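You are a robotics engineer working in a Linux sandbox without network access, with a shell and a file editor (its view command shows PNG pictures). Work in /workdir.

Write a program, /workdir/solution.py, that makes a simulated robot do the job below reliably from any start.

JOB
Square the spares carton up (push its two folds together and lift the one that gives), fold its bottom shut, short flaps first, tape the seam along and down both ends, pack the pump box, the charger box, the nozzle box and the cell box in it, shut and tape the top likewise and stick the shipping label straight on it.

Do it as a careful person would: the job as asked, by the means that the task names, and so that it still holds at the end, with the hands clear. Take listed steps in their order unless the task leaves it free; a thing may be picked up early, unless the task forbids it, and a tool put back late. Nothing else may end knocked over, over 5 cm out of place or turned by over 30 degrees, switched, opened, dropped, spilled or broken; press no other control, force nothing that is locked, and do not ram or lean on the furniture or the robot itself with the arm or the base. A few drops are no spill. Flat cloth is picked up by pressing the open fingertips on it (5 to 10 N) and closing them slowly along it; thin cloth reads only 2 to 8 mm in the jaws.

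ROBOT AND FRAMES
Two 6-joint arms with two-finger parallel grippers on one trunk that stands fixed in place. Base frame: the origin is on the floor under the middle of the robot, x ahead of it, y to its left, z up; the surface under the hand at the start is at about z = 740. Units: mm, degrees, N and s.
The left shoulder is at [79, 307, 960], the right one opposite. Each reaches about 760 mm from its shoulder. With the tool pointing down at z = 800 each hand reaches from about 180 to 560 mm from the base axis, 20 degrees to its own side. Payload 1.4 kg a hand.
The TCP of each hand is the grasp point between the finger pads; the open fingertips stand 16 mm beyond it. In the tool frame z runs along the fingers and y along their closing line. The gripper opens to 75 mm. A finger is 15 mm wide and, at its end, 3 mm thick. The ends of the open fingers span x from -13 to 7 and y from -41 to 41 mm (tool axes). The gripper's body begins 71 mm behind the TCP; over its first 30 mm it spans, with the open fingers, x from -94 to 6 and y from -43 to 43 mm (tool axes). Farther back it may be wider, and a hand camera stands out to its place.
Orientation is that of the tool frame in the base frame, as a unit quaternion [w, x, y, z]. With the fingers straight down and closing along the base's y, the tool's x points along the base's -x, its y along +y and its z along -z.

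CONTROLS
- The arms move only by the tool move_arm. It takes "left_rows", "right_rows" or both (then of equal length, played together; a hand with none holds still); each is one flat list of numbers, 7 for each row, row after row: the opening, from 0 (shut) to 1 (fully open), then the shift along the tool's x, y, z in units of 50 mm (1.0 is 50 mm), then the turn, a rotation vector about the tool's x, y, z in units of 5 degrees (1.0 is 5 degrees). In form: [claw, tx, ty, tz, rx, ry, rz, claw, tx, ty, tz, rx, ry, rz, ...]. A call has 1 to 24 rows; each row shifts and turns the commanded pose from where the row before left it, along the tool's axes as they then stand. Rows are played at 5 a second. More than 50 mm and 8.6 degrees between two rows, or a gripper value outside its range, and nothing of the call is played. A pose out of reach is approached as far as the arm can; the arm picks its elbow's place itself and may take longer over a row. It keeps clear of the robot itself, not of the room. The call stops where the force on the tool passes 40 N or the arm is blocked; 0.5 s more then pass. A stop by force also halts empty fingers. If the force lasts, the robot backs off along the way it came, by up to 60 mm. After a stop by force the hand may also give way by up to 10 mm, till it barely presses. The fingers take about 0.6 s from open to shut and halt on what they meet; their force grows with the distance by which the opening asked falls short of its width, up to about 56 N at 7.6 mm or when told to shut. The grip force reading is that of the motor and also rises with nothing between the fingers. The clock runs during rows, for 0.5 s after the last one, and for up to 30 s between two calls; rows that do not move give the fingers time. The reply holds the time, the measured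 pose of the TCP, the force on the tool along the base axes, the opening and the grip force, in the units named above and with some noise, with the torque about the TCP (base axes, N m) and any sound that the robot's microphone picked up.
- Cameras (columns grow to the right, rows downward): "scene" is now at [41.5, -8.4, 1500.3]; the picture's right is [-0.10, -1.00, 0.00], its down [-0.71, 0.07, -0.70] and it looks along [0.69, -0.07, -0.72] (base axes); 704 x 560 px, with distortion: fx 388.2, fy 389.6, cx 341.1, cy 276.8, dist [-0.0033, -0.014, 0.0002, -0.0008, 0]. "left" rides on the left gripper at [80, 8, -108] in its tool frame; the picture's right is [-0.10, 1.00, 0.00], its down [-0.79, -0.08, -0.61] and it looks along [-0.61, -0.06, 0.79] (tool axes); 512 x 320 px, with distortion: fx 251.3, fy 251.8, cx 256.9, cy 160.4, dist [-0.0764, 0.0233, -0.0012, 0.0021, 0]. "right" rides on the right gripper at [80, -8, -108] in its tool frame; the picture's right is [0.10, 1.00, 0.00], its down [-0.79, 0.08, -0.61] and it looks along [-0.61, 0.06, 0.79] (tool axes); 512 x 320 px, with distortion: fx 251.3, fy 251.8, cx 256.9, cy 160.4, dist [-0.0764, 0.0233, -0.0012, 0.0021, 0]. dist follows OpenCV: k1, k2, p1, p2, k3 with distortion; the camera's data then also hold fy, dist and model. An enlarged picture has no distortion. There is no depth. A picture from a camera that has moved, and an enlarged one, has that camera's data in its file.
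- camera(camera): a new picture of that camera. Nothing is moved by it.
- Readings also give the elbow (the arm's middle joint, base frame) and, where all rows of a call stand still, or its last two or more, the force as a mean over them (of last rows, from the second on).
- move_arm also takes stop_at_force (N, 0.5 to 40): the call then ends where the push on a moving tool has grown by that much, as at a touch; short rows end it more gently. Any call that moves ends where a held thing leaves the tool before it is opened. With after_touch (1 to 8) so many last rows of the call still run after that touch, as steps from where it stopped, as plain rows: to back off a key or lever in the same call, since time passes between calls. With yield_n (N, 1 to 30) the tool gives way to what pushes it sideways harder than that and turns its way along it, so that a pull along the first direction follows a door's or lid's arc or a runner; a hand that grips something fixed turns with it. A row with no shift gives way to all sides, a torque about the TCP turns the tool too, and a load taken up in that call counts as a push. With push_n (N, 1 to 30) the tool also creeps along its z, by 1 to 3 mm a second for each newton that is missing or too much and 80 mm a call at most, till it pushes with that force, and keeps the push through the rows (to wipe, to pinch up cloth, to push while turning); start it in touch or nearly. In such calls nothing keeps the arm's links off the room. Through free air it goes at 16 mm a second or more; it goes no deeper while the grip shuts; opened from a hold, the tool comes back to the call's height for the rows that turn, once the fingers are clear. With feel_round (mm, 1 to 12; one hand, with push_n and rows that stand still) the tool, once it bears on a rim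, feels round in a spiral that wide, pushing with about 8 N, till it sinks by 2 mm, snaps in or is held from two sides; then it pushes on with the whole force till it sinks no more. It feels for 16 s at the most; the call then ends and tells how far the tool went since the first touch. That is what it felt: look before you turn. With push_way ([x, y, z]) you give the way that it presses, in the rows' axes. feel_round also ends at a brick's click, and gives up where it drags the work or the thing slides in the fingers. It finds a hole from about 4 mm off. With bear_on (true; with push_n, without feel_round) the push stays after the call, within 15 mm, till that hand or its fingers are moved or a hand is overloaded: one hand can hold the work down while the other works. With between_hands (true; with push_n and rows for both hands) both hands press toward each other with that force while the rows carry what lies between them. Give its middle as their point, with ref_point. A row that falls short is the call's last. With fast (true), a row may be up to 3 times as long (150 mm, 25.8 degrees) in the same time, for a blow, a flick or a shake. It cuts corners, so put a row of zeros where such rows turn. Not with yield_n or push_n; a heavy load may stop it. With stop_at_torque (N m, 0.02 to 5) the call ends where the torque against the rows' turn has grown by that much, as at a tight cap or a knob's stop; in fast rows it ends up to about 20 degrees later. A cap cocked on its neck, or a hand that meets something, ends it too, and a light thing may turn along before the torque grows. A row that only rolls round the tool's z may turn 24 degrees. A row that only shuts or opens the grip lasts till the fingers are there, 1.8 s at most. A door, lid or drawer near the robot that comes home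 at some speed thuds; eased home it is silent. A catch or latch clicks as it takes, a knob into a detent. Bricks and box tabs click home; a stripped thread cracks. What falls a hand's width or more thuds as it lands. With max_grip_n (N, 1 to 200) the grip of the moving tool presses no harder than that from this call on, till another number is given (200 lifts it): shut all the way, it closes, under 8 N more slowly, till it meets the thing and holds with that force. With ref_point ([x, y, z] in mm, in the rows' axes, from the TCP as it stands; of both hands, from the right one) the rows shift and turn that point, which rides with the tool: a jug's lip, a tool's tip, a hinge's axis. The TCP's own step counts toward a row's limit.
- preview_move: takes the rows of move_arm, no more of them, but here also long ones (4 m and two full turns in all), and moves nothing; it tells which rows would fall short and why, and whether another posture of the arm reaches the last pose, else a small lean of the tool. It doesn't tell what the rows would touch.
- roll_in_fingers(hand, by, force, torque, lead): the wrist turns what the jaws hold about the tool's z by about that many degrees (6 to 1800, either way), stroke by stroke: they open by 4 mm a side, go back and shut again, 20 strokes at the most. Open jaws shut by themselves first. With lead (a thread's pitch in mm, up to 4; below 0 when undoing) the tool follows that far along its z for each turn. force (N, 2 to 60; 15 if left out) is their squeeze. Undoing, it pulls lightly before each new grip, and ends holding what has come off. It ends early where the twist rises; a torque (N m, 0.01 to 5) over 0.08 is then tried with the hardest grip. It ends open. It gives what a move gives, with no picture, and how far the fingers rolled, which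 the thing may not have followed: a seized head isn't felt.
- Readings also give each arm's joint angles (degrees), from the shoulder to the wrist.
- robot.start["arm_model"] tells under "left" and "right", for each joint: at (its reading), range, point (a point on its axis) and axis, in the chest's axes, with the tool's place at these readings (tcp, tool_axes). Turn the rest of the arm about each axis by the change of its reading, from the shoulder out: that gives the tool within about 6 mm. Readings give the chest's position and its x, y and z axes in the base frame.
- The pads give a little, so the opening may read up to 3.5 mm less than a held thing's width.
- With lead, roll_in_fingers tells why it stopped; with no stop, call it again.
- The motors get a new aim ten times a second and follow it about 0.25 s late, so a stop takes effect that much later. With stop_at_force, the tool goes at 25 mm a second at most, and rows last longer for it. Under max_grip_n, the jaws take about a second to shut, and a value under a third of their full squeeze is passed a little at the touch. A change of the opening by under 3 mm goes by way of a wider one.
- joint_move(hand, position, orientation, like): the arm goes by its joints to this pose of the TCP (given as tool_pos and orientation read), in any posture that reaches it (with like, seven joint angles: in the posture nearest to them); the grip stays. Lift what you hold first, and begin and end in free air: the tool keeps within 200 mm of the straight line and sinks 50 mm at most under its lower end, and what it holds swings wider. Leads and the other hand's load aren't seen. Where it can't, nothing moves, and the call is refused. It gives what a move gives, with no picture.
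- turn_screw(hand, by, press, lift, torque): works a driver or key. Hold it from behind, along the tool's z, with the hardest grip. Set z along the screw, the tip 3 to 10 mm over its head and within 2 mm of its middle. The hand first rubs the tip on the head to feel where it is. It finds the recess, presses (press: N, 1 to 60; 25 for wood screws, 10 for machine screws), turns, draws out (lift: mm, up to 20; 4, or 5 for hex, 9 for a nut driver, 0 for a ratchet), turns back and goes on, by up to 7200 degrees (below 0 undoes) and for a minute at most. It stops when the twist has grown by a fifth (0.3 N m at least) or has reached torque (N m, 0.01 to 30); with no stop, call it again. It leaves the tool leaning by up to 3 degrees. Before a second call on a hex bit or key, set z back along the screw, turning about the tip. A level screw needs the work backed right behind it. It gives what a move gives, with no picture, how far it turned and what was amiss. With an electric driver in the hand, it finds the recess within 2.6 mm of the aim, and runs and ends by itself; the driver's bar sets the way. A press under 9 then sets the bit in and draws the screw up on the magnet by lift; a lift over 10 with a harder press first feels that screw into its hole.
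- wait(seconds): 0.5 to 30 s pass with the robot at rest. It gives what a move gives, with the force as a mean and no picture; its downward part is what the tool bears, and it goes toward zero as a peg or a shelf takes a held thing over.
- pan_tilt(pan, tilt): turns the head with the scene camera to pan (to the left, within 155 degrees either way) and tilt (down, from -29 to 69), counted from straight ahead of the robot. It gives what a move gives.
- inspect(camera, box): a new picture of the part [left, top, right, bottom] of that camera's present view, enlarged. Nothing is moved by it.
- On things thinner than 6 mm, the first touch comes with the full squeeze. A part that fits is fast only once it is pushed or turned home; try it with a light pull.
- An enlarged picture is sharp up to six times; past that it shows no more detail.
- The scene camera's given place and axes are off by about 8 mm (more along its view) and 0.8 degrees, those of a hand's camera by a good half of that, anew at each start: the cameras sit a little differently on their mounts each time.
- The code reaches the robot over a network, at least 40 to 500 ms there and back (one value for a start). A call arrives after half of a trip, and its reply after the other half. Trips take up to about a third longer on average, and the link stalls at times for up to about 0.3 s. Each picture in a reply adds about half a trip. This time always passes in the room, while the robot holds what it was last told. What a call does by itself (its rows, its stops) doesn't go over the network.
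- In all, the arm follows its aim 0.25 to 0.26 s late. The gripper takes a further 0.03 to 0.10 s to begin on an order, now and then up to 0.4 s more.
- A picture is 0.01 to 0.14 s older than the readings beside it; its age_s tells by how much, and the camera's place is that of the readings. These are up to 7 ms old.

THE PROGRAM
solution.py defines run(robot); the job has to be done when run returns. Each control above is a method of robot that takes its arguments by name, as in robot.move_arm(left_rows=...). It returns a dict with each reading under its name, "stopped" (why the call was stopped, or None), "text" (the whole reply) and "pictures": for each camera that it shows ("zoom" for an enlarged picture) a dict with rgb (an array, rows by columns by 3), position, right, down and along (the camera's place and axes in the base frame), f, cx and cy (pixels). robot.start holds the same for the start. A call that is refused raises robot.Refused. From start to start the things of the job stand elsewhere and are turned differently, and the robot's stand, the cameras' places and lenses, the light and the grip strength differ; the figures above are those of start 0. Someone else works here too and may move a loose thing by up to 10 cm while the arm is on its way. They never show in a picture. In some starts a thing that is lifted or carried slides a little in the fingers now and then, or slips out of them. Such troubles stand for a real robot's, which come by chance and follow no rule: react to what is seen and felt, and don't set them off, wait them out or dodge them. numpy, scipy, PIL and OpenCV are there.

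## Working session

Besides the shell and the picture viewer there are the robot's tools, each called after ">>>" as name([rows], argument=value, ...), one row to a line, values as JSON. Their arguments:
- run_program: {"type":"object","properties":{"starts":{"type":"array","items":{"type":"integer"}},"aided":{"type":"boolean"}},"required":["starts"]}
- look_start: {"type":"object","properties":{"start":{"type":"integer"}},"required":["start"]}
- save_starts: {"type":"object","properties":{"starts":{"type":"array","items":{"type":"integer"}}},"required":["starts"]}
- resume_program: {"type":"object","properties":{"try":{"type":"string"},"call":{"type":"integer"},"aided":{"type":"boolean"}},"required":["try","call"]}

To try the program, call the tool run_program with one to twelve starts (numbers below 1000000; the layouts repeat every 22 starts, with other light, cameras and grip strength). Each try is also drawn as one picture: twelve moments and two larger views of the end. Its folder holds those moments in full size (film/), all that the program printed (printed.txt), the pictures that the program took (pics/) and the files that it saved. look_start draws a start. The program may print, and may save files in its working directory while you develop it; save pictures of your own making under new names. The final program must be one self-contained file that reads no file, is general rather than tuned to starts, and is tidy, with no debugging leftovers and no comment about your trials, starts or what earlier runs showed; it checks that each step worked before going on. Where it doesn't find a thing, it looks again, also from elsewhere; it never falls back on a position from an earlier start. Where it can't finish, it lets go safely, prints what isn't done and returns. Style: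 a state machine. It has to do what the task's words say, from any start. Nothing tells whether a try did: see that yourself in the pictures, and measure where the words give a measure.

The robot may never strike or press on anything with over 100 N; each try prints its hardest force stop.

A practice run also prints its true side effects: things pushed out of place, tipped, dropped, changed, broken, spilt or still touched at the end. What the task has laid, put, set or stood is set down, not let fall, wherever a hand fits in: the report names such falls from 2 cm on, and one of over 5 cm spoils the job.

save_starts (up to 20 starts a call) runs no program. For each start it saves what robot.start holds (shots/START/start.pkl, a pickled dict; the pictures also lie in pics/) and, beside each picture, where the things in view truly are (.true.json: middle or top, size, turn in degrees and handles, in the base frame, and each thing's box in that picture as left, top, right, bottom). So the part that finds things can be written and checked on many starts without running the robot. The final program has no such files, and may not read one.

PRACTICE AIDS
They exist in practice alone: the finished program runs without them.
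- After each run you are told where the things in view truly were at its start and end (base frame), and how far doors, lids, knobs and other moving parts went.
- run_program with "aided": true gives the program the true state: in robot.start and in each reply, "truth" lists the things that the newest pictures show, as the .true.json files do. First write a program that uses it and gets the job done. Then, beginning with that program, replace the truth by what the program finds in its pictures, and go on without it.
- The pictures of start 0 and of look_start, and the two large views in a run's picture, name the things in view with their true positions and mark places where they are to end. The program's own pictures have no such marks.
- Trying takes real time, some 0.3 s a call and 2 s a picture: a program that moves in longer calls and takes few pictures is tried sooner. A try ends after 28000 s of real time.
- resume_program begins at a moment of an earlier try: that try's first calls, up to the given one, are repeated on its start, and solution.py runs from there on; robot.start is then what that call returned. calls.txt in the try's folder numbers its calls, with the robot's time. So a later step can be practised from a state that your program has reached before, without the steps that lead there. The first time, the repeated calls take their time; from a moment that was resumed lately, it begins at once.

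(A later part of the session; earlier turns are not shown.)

View /tmp/m.png

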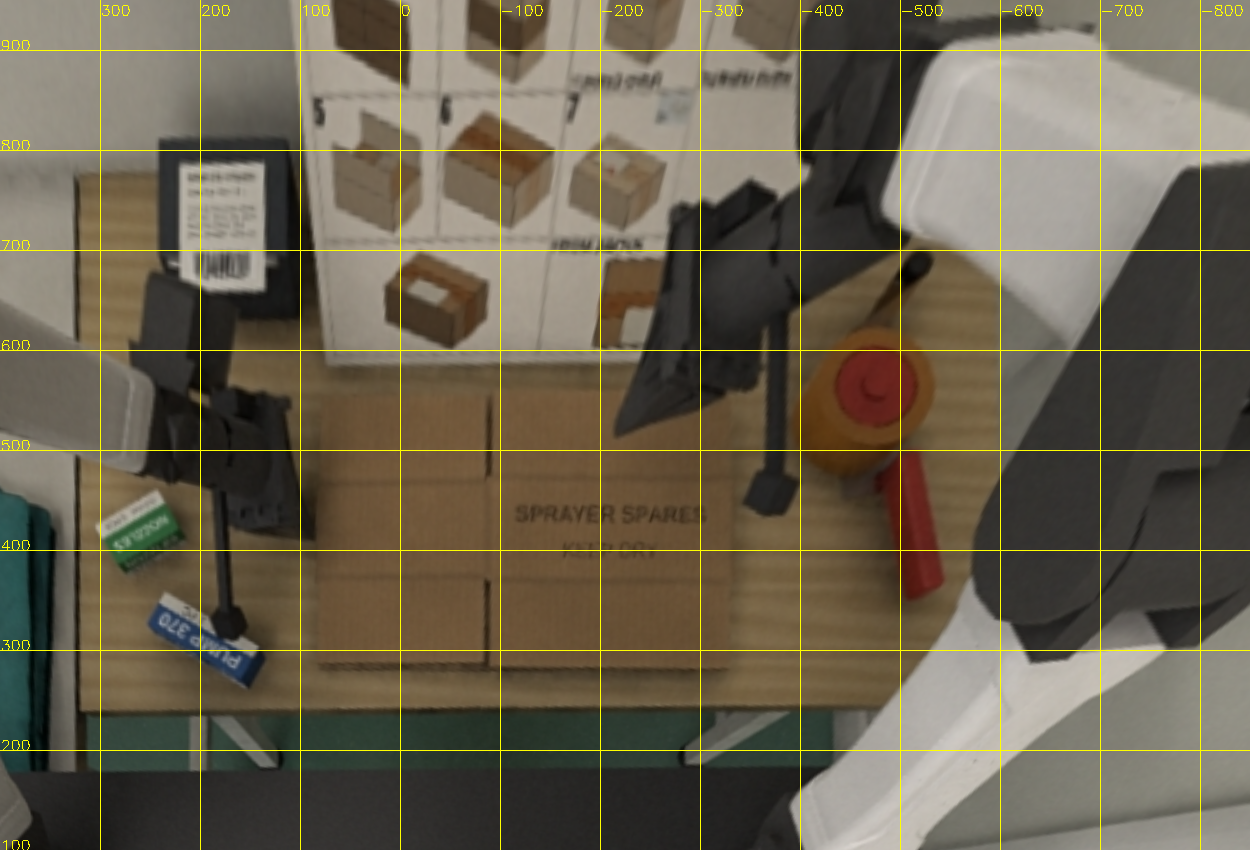

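```bash
cd /workdir; ls; ls dev runs; cat dev/mk.sh
```

```text
__pycache__
dev
pics
runs
shots
solution.py
start0
dev:
e1.py
e2.py
k0.py
lib0.py
mk.sh
mont.py
t1.py
t2.py
t3.py
t4.py

runs:
002_start1
004_start0
005_start0
006_start0
007_start0
008_start0
009_start0
010_start18
011_start18
012_start18
013_start18
014_start18
015_start18
#!/bin/bash
cd /workdir/dev; cat lib0.py "$@" > ../solution.py; python3 -m py_compile ../solution.py
```

```bash
cd /workdir; cat dev/lib0.py; cat dev/e2.py
```

```text
import math, pickle
import cv2
import numpy as np
from scipy.spatial.transform import Rotation as Rot
np.set_printoptions(precision=1,suppress=True,linewidth=170)
SIDE={'left':1,'right':-1}
LO=np.array([-148,-88,2,-88,2,-118.]);HI=np.array([173,118,175,88,178,118.])
R0=np.array([[0,0,1],[0,1,0],[-1,0,0.]])
DOWN=np.diag([-1.,1,-1])
def V(*a): return np.array(a,float)
def unit(v): return np.asarray(v,float)/np.linalg.norm(v)
def rot(axis,deg): return Rot.from_rotvec(unit(axis)*math.radians(deg)).as_matrix()
def rx(d): return rot([1,0,0],d)
def ry(d): return rot([0,1,0],d)
def rz(d): return rot([0,0,1],d)
def R_of(q): return Rot.from_quat([q[1],q[2],q[3],q[0]]).as_matrix()
def q_of(R):
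    q=Rot.from_matrix(R).as_quat();return [float(q[3]),float(q[0]),float(q[1]),float(q[2])]
def rv(R): return np.degrees(Rot.from_matrix(R).as_rotvec())
def from_rv(v): return Rot.from_rotvec(np.radians(v)).as_matrix()
def frame(z,x=None,y=None):
    z=unit(z)
    if x is not None:
        x=np.asarray(x,float);x=unit(x-z*(x@z));return np.c_[x,np.cross(z,x),z]
    y=np.asarray(y,float);y=unit(y-z*(y@z));return np.c_[np.cross(y,z),y,z]
L1=264.;L2=math.hypot(245,60);A2=math.degrees(math.atan2(60,245))
def fk(h,q,pts=False):
    s=-SIDE[h]
    R=rz(s*q[0]);p=V(60,300*SIDE[h],960)+R@V(20,0,0);P=[p]
    R=R@ry(q[1]);p=p+R@V(0,0,264);P.append(p)
    R=R@ry(q[2]-90);p=p+R@V(245,0,60);P.append(p)
    R=R@ry(q[3]);p=p+R@V(74,0,0);P.append(p)
    R=R@rz(-s*(q[4]-90))@rx(s*q[5]);p=p+R@V(166.3,0,-44);P.append(p)
    return (p,R@R0,np.array(P)) if pts else (p,R@R0)
def ik(h,p,R):
    s=-SIDE[h]
    w=p-166.3*R[:,2]-44*R[:,0]-V(60,300*SIDE[h],960)
    a=math.degrees(math.atan2(w[1],w[0]))
    M=rz(-a)@R@R0.T
    psi=math.degrees(math.asin(max(-1,min(1,M[1,0]))))
    phi=math.degrees(math.atan2(-M[2,0],M[0,0]))
    rho=math.degrees(math.atan2(-M[1,2],M[1,1]))
    r=math.hypot(w[0],w[1])-20-74*math.cos(math.radians(phi));z=w[2]+74*math.sin(math.radians(phi))
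    d=math.hypot(r,z)
    if d>L1+L2-0.5 or d<30: return None
    q2=math.degrees(math.atan2(r,z)-math.acos((L1*L1+d*d-L2*L2)/(2*L1*d)))
    q3=180-math.degrees(math.acos((L1*L1+L2*L2-d*d)/(2*L1*L2)))+A2
    q4=(phi-q2-(q3-90)+180)%360-180
    return V(s*a,q2,q3,q4,90-s*psi,s*rho)
def margin(h,p,R):
    q=ik(h,p,R)
    if q is None: return -99.
    return float(min((q-LO).min(),(HI-q).min(),q[2]-A2-12))
class Cam:
    def __init__(s,d):
        s.rgb=d.get('rgb');s.p=np.array(d['position'],float)
        M=np.c_[d['right'],d['down'],d['along']];u,_,vt=np.linalg.svd(M);s.R=u@vt
        s.K=np.array([[d['f'],0,d['cx']],[0,d.get('fy',d['f']),d['cy']],[0,0,1.]]);s.dist=np.array(d.get('dist',[0]*5),float)
    def px(s,P):
        c=(np.atleast_2d(P)-s.p)@s.R
        return cv2.projectPoints(c.astype(float),np.zeros(3),np.zeros(3),s.K,s.dist)[0].reshape(-1,2)
    def ray(s,uv):
        n=cv2.undistortPoints(np.array(uv,float).reshape(-1,1,2),s.K,s.dist).reshape(-1,2)
        return np.c_[n,np.ones(len(n))]@s.R.T
    def at(s,uv,z):
        d=s.ray(uv);return s.p+d*((z-s.p[2])/d[:,2])[:,None]
def load_cam(path):
    import json
    d=json.load(open(path+'.json'));d['rgb']=cv2.imread(path+'.png')[:,:,::-1].copy();return Cam(d)
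RESUME=None
class Bot:
    def __init__(s,robot,cmd=None,claw=None):
        s.r=robot;s.last=robot.start;s.log=[]
        s.cmd=cmd or {h:s.pose(h) for h in SIDE}
        s.claw=claw or {h:(1.0 if s.last[h+'_grip_width']>70 else 0.0) for h in SIDE}
        s.truth={};s.n=0;s.states={}
        if RESUME:
            d=pickle.load(open(f'/workdir/runs/{RESUME[0]}/log.pkl','rb'));s.n=RESUME[1]
            s.states={k:v for k,v in d['states'].items() if k<=s.n};s.cmd,s.claw=(dict(x) for x in s.states[max(s.states)]);s.truth=d['truth']
        s.n-=1
        s.note(robot.start)
    def note(s,r):
        s.n+=1
        if 'left_tool_pos' in r: s.last=r
        if 'truth' in r:
            T=r['truth'];T=T['things'] if isinstance(T,dict) else T
            for t in T: s.truth[t['name']]=t
        s.log.append({k:v for k,v in r.items() if k not in('pictures',)})
        return r
    def pose(s,h): return np.array(s.last[h+'_tool_pos'],float),R_of(s.last[h+'_orientation'])
    def q(s,h): return np.delete(np.array(s.last[h+'_joint angles'],float),2)
    def force(s,h): return np.array(s.last[h+'_contact_force'])
    def show(s,tag='',hands=SIDE):
        for h in hands:
            p,R=s.pose(h);c,C=s.cmd[h]
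            print(f"{tag} t{s.last['t']} {h[0]} p",p,'e',p-c,rv(R@C.T),'F',s.force(h),'w',s.last[h+'_grip_width'],s.last['stopped'] or '')
        for k,v in s.last.items():
            if 'reach' in k or 'sound' in k or 'heard' in k: print('   ',k,v)
    def rows(s,h,path):
        p,R=s.cmd[h];out=[]
        for P,Q,c in path:
            out.append([float(c),*map(float,R.T@(P-p)/50),*map(float,rv(R.T@Q)/5)]);p,R=P,Q
        return out
    def play(s,paths,**kw):
        n=len(next(iter(paths.values())))
        for h,pt in paths.items():
            m=min(margin(h,P,Q) for P,Q,c in pt)
            if m<0: print('  !! margin',h,round(m,1),pt[-1][0])
        for i in range(0,n,24):
            a={h+'_rows':sum(s.rows(h,pt[i:i+24]),[]) for h,pt in paths.items()}
            r=s.note(s.r.move_arm(**a,**kw))
            for h,pt in paths.items():
                P,Q,c=pt[i:i+24][-1];s.cmd[h]=(P,Q);s.claw[h]=c
                if r['stopped'] or 'out of reach' in r['text']: s.cmd[h]=s.pose(h)
            s.states[s.n]=(dict(s.cmd),dict(s.claw));s.save()
            if 'out of reach' in r['text']: print('  !!',[l for l in r['text'].split('\n') if 'out of reach' in l]);break
            if r['stopped']: print('  !! stopped',r['stopped']);break
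        return r
    def line(s,h,p=None,R=None,claw=None,n=None,step=30,turn=7):
        a,A=s.cmd[h];p=a if p is None else np.asarray(p,float);R=A if R is None else R
        w=rv(R@A.T);c=s.claw[h] if claw is None else claw
        n=n or max(1,math.ceil(np.linalg.norm(p-a)/step),math.ceil(np.linalg.norm(w)/turn))
        return [(a+(p-a)*k/n,from_rv(w*k/n)@A,c) for k in range(1,n+1)]
    def go(s,h,p=None,R=None,claw=None,step=30,turn=7,hold=2,**kw):
        pt=s.line(h,p,R,claw,step=step,turn=turn)
        return s.play({h:pt+[pt[-1]]*hold},**kw)
    def go2(s,L,Rr,step=30,turn=7,hold=2,**kw):
        n=max(len(s.line('left',*L,step=step,turn=turn)),len(s.line('right',*Rr,step=step,turn=turn)))
        a=s.line('left',*L,n=n);b=s.line('right',*Rr,n=n)
        return s.play({'left':a+[a[-1]]*hold,'right':b+[b[-1]]*hold},**kw)
    def jpath(s,h,p,R,claw=None,dq=5):
        q0=ik(h,*s.cmd[h]);q1=ik(h,np.asarray(p,float),R);c=s.claw[h] if claw is None else claw
        n=max(1,math.ceil(np.abs(q1-q0).max()/dq))
        while True:
            pt=[(*fk(h,q0+(q1-q0)*k/n),c) for k in range(1,n+1)]
            rows=np.array(s.rows(h,pt))
            if np.linalg.norm(rows[:,1:4],axis=1).max()<0.9 and np.linalg.norm(rows[:,4:],axis=1).max()<1.65: return pt
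            n+=1
    def jgo2(s,L,Rr,hold=2):
        a=s.jpath('left',*L);c=s.jpath('right',*Rr);n=max(len(a),len(c))+hold
        return s.play({'left':a+[a[-1]]*(n-len(a)),'right':c+[c[-1]]*(n-len(c))})
    def tips(s,tag=''):
        print(f'#{s.n}',tag,' | '.join(f"{h[0]} {s.pose(h)[0]+s.pose(h)[1]@TIP} e{s.pose(h)[0]-s.cmd[h][0]} F{s.force(h)}" for h in SIDE))
    def jgo(s,h,p,R,claw=None,hold=2):
        pt=s.jpath(h,p,R,claw);return s.play({h:pt+[pt[-1]]*hold})
    def cam(s,name): return Cam(s.note(s.r.camera(camera=name))['pictures'][name])
    def zoom(s,name,box): return Cam(s.note(s.r.inspect(camera=name,box=[int(b) for b in box]))['pictures']['zoom'])
    def head(s,pan,tilt): return s.note(s.r.pan_tilt(pan=float(pan),tilt=float(tilt)))
    def wait(s,t): return s.note(s.r.wait(seconds=t))
    def save(s): pickle.dump(dict(log=s.log,n0=RESUME[1] if RESUME else 0,states=s.states,truth=s.truth),open('log.pkl','wb'))
def look_pose(h,eye,target,up=-12):
    """tool pose whose camera stands at eye and sees target in the upper picture"""
    sy=SIDE[h];cp=V(80,8*sy,-108);al=unit([-0.61,-0.06*sy,0.79]);dn=unit([-0.79,-0.08*sy,-0.61])
    v=unit(al+dn*math.tan(math.radians(up)));d=unit(np.asarray(target,float)-eye)
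    A=frame(v,y=[0,1,0]);best=None
    for k in range(0,360,10):
        B=frame(d,x=[0.3,0.2,0.9])@rz(k);R=B@A.T;p=eye-R@cp
        m=min(margin(h,p,R),30)+min(p[2]-830,0)*0.5
        if best is None or m>best[0]: best=(m,p,R)
    return best
TIP=V(-1,0,16)
def tcp_for(tip,R,off=TIP): return np.asarray(tip,float)-R@off
def tr(b,tag=''):
    t=b.truth;c=t.get('spares carton',{})
    print(f'#{b.n}',tag,c.get('centre'),c.get('yaw'),c.get('tilt'),' '.join(f"{''.join(w[0] for w in k.split()[2:])}{'' if 'front' not in k else ''}={v['now']:g}" for k,v in sorted(t.items()) if 'now' in v and (abs(v['now'])>0.9)))
def aim(az,pitch,roll=0): return rz(az)@ry(pitch)@rx(roll)@R0
def at(h,tip,R,claw=None): return (tcp_for(tip,R),R,claw)
def jac(h,q):
    p,R=fk(h,q);J=np.zeros((6,6))
    for i in range(6):
        d=np.zeros(6);d[i]=1e-3;P,Q=fk(h,q+d);J[:3,i]=(P-p)/math.radians(1e-3)/1000;J[3:,i]=rv(Q@R.T)/1e-3
    return J

KJ=V(80,80,80,10,10,10)
def ff(h,tip,R,F,claw=None,off=TIP,M=(0,0,0)):
    """command that leaves the point off at tip while it pushes with F"""
    p=tcp_for(tip,R,off);q=ik(h,p,R);F=np.asarray(F,float)
    W=np.r_[F,np.cross(R@off/1000,F)+M]
    return (*fk(h,q+np.degrees(jac(h,q).T@W/KJ)),claw)
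def glide(b,goals,n=4,hold=2,**kw):
    P={}
    for h,g in goals.items(): P[h]=b.line(h,*g,n=max([n]+[len(b.line(k,*v)) for k,v in goals.items()]))
    return b.play({h:p+[p[-1]]*hold for h,p in P.items()},**kw)
def wrench(b,h,off=TIP):
    """force that the hand exerts at the point off, from the joints' give"""
    q=ik(h,*b.pose(h));tau=KJ*np.radians(ik(h,*b.cmd[h])-q);J=jac(h,q);r=b.pose(h)[1]@off/1000
    Jp=J[:3]+np.cross(J[3:].T,r).T;w=1/V(.4,.4,.4,.06,.06,.06)
    return np.linalg.lstsq(Jp.T*w[:,None],tau*w,rcond=None)[0]
def tip(b,h,off=TIP): p,R=b.pose(h);return p+R@off
def ortho(c,z,x0=100,x1=950,y0=-850,y1=400,s=1.0):
    xs=np.arange(x1,x0,-s);ys=np.arange(y1,y0,-s);X,Y=np.meshgrid(xs,ys,indexing='ij')
    u=c.px(np.c_[X.ravel(),Y.ravel(),np.full(X.size,z)]).astype(np.float32).reshape(*X.shape,2)
    return cv2.remap(c.rgb,u[...,0],u[...,1],cv2.INTER_LINEAR)
RESUME=('013_start18',23)
RL=frame([0.3,-0.45,-0.85],y=[0,1,0]);RR=frame([0.2,0.55,-0.85],y=[0,1,0])
def run(robot):
    b=Bot(robot)
    X=415;yl=61;yr=-349
    def arc(t,r=158): return V(X,yr+170-r*math.cos(math.radians(t)),744+r*math.sin(math.radians(t)))
    def sweep(a,c): b.play({'right':[at('right',arc(t),RR,0) for t in list(np.linspace(a,c,int(abs(a-c)/4)+1))+[c]*3]});tr(b,c)
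    sweep(90,20);b.wait(10);tr(b)
    sweep(20,90);b.wait(30);tr(b);sweep(90,20);b.wait(10);tr(b)
    sweep(20,70)
    b.go('left',*at('left',[X,yl+30,860],RL,0));tr(b)
    R=aim(-50,50,50)
    print(ik('left',tcp_for([320,-40,741],R),R))
    b.jgo('left',*at('left',[280,100,900],R,1));b.go('left',*at('left',[270,-10,790],R,1));b.cam('scene');tr(b)
    b.save()
```

View /workdir/start0/pics/000_scene.png

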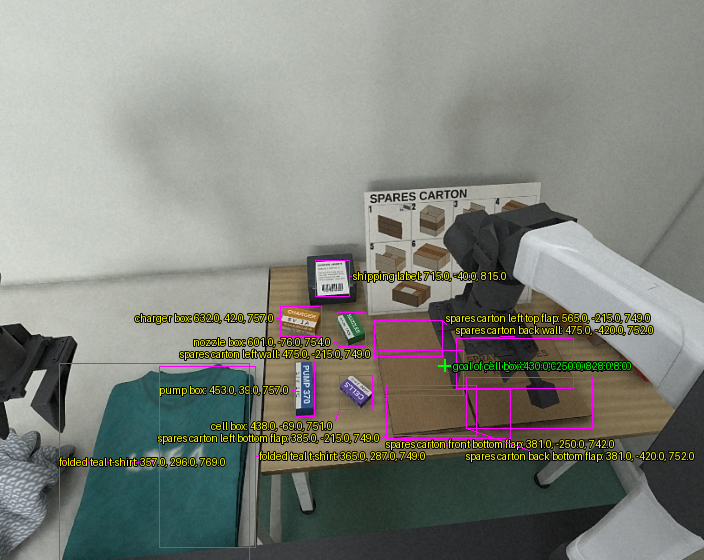

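```bash
cd /workdir; ls shots/18 shots/18/pics runs/013_start18 runs/013_start18/* | head -80; cat shots/18/pics/*scene.true.json | head -c 5000; cat dev/t4.py
```

```text
runs/013_start18/calls.txt
runs/013_start18/film.png
runs/013_start18/log.pkl
runs/013_start18/printed.txt
runs/013_start18/solution.py

runs/013_start18:
calls.txt
film
film.png
log.pkl
pics
printed.txt
solution.py

runs/013_start18/film:
00_8s.png
01_14s.png
02_19s.png
03_25s.png
04_31s.png
05_38s.png
06_44s.png
07_51s.png
08_58s.png
09_63s.png
10_63s.png
11_63s.png

runs/013_start18/pics:
034_scene.json
034_scene.png
045_scene.json
045_scene.png

shots/18:
pics
start.pkl

shots/18/pics:
000_left.json
000_left.png
000_left.true.json
000_right.json
000_right.png
000_right.true.json
000_scene.json
000_scene.png
000_scene.true.json
{"time_s": 0.0, "things": [{"name": "spares carton", "centre": [425.0, -50.0, 742.0], "size": [240.0, 101.0, 4.0], "yaw": -90.0, "tilt": 0, "foot_top_z": [740.0, 743.0]}, {"name": "pump box", "centre": [311.0, 191.0, 757.0], "size": [105.0, 36.0, 34.0], "yaw": 59.0, "tilt": 0, "foot_top_z": [740.0, 774.0], "box": [221, 346, 272, 385]}, {"name": "spares carton inside", "top": [380.0, -50.0, 828.0], "size": [228.0, 158.0], "yaw": -90.0}, {"name": "charger box", "centre": [534.0, 256.0, 757.0], "size": [85.0, 46.0, 34.0], "yaw": 55.0, "tilt": 0, "foot_top_z": [740.0, 774.0], "box": [215, 274, 241, 300]}, {"name": "nozzle box", "centre": [419.0, 256.0, 754.0], "size": [70.0, 44.0, 28.0], "yaw": 120.0, "tilt": 0, "foot_top_z": [740.0, 768.0], "box": [205, 308, 243, 340]}, {"name": "cell box", "centre": [472.0, 149.0, 751.0], "size": [60.0, 36.0, 22.0], "yaw": -112.0, "tilt": 0, "foot_top_z": [740.0, 762.0], "box": [255, 291, 284, 313]}, {"name": "shipping label", "centre": [665.0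, 160.0, 815.0], "size": [76.0, 114.0, 0.0], "yaw": -90.0, "tilt": 0, "foot_top_z": [814.0, 816.0], "box": [249, 212, 279, 245]}, {"name": "spares carton front bottom flap", "centre": [331.0, -50.0, 742.0], "handles": [[296.0, -11.0, 742.0]], "moves": "turns", "axis": [0.0, 1.0, 0.0], "pivot": [374.0, -50.0, 742.0], "now": 0.0, "shut_open": [90.0, 0.0], "box": [303, 332, 407, 373]}, {"name": "spares carton left bottom flap", "centre": [335.0, -15.0, 749.0], "handles": [[300.0, -42.0, 750.0]], "moves": "turns", "axis": [0.0, -1.0, 0.03], "pivot": [378.0, -15.0, 749.0], "now": 0.0, "shut_open": [90.0, 0.0], "box": [302, 328, 376, 370]}, {"name": "spares carton back bottom flap", "centre": [331.0, -220.0, 752.0], "handles": [[296.0, -259.0, 752.0]], "moves": "turns", "axis": [0.0, -1.0, 0.0], "pivot": [374.0, -220.0, 752.0], "now": 0.0, "shut_open": [90.0, 0.0], "box": [374, 323, 482, 366]}, {"name": "spares carton left wall", "centre": [425.0, -15.0, 749.0], "moves": "turns", "axis": [-1.0, 0.0, 0.0], "pivot": [425.0, -100.0, 750.0], "now": 2.0, "shut_open": [90.0, 0.0], "box": [300, 295, 372, 336]}, {"name": "spares carton back wall", "centre": [425.0, -220.0, 752.0], "moves": "turns", "axis": [-1.0, 0.0, 0.0], "pivot": [425.0, -340.0, 750.0], "now": 178.0, "shut_open": [90.0, 0.0], "box": [367, 287, 472, 331]}, {"name": "spares carton front top flap", "centre": [519.0, -50.0, 742.0], "handles": [[554.0, -50.0, 742.0]], "moves": "turns", "axis": [0.0, -1.0, 0.0], "pivot": [476.0, -50.0, 742.0], "now": 0.0, "shut_open": [90.0, 0.0]}, {"name": "spares carton left top flap", "centre": [515.0, -15.0, 749.0], "handles": [[550.0, -15.0, 749.0]], "moves": "turns", "axis": [0.0, 1.0, -0.03], "pivot": [472.0, -15.0, 749.0], "now": 0.0, "shut_open": [90.0, 0.0], "box": [302, 269, 366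, 300]}, {"name": "spares carton back top flap", "centre": [519.0, -220.0, 752.0], "handles": [[554.0, -220.0, 752.0]], "moves": "turns", "axis": [0.0, 1.0, 0.0], "pivot": [476.0, -220.0, 752.0], "now": 0.0, "shut_open": [90.0, 0.0], "box": [368, 260, 459, 293]}, {"name": "folded teal t-shirt", "centre": [307.0, 496.0, 769.0], "size": [286.0, 372.0, 20.0], "yaw": -89.0, "tilt": 0, "foot_top_z": [756.0, 781.0], "box": [5, 305, 179, 480]}]}from lib0 import *
def grasp(flip,a,s=-75):
    # tool in gun frame (origin = gun centre)
    z=V(math.sin(math.radians(a)),0,-math.cos(math.radians(a)));R=frame(z,y=[0,-1 if flip else 1,0]);return V(s,-17,0),R
ROLLER=V(141,-50,0)
def tool(flip,a,roller,sig,t):
    u=V(math.cos(math.radians(sig)),math.sin(math.radians(sig)),0);gx=-V(0,0,1)*math.cos(math.radians(t))-u*math.sin(math.radians(t));gy=-u*math.cos(math.radians(t))+V(0,0,1)*math.sin(math.radians(t))
    G=np.c_[gx,gy,np.cross(gx,gy)];p,R=grasp(flip,a);return roller+G@(p-ROLLER),G@R
for flip in (0,1):
  for a in (-30,0,20,40,55):
    pk=[]
    for g,yaw in (((544,-656),10),((494,-456),10),((594,-506),10),((444,-556),10),((494,-456),-10),((494,-456),30)):
        p,R=grasp(flip,a);pk.append(round(margin('right',V(*g,769)+rz(yaw)@p,rz(yaw)@R)))
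    print('flip',flip,'a',a,'pick',pk)
    for sig in (60,90,120,150):
        out=[]
        for C in ((430,-250),(380,-60),(300,-150),(480,-110)):
            u=V(math.cos(math.radians(sig)),math.sin(math.radians(sig)),0);m=[]
            for pts in (((-132,-45,10),(-132,12,10),(0,12,10),(170,12,10),(150,-50,10)),((0,12,45),(132,12,50),(132,-50,50))):
                m.append(round(min(margin('right',*tool(flip,a,V(*C,740+H+dz)+u*s,sig,t)) for H in (101,187) for s,dz,t in pts)))
            out.append(m)
        if max(max(m) for m in out)>0: print('    sig',sig,out)
```

```bash
cd /workdir; for r in runs/00[4-9]*; do echo $r; ls $r/pics/*.png | xargs -n1 basename | tr '\n' ' '; echo; done; cat dev/mont.py; cat runs/013_start18/solution.py | sed -n '/^RL=/,$p'
```

```text
runs/004_start0
000_left.png 000_right.png 000_scene.png 003_scene.png 004_zoom.png 005_zoom.png 006_zoom.png 
runs/005_start0
000_left.png 000_right.png 000_scene.png 005_right.png 006_zoom.png 010_right.png 011_zoom.png 015_right.png 016_zoom.png 019_scene.png 020_zoom.png 
runs/006_start0
000_left.png 000_right.png 000_scene.png 004_right.png 005_zoom.png 009_right.png 013_scene.png 014_zoom.png 
runs/007_start0
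000_left.png 000_right.png 000_scene.png 002_scene.png 006_zoom.png 009_zoom.png 011_zoom.png 012_right.png 
runs/008_start0
000_left.png 000_right.png 000_scene.png 013_scene.png 014_left.png 015_right.png 
runs/009_start0
000_left.png 000_right.png 000_scene.png 
import sys,glob,cv2,numpy as np
def mont(files,out,cols=2,w=704):
    ims=[]
    for f in files:
        im=cv2.imread(f);im=cv2.resize(im,(w,int(im.shape[0]*w/im.shape[1])),interpolation=cv2.INTER_AREA)
        cv2.putText(im,f.split('/')[-1][:-4],(4,16),0,0.55,(0,255,255),2);ims.append(im)
    rows=[]
    for i in range(0,len(ims),cols):
        r=ims[i:i+cols];H=max(a.shape[0] for a in r)
        r=[np.pad(a,((0,H-a.shape[0]),(0,0),(0,0))) for a in r]
        while len(r)<cols:r.append(r[0]*0)
        rows.append(np.hstack(r))
    cv2.imwrite(out,np.vstack(rows))
if __name__=='__main__':
    mont(sys.argv[3:],'/tmp/m.png',int(sys.argv[1]),int(sys.argv[2]))
RL=frame([0.3,-0.45,-0.85],y=[0,1,0]);RR=frame([0.2,0.55,-0.85],y=[0,1,0])
def run(robot):
    b=Bot(robot)
    X=425;yl=68;yr=-342
    def arc(t,r=170): return V(X,yr+170-r*math.cos(math.radians(t)),744+r*math.sin(math.radians(t)))
    F=22
    for t in (15,25,35,45,55,65,75,85,95,85,75,65,55,45,35):
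        a=arc(t,165);d=unit(V(X,yl,744)-a)
        glide(b,{'left':ff('left',[X,yl-2,741],RL,-F*V(0,d[1],0)+V(0,0,-2)),'right':ff('right',a,RR,F*d)},n=5,hold=3)
        f=wrench(b,'right');print(t,round(F,1),tip(b,'left'),tip(b,'right'),wrench(b,'left'),f,end=' ');tr(b)
        F=max(0,float(f@d)-2)
        if t==95:b.cam('scene')
    b.wait(5);tr(b)
    b.cam('scene')
    b.save()
```

```bash
cd /workdir; python3 dev/mont.py 2 760 runs/004_start0/pics/003_scene.png runs/004_start0/pics/004_zoom.png runs/004_start0/pics/005_zoom.png runs/004_start0/pics/006_zoom.png; cp /tmp/m.png /tmp/m1.png; python3 dev/mont.py 2 760 runs/005_start0/pics/006_zoom.png runs/005_start0/pics/011_zoom.png runs/005_start0/pics/016_zoom.png runs/005_start0/pics/020_zoom.png runs/006_start0/pics/005_zoom.png runs/006_start0/pics/014_zoom.png
```

```text
(no output)
```

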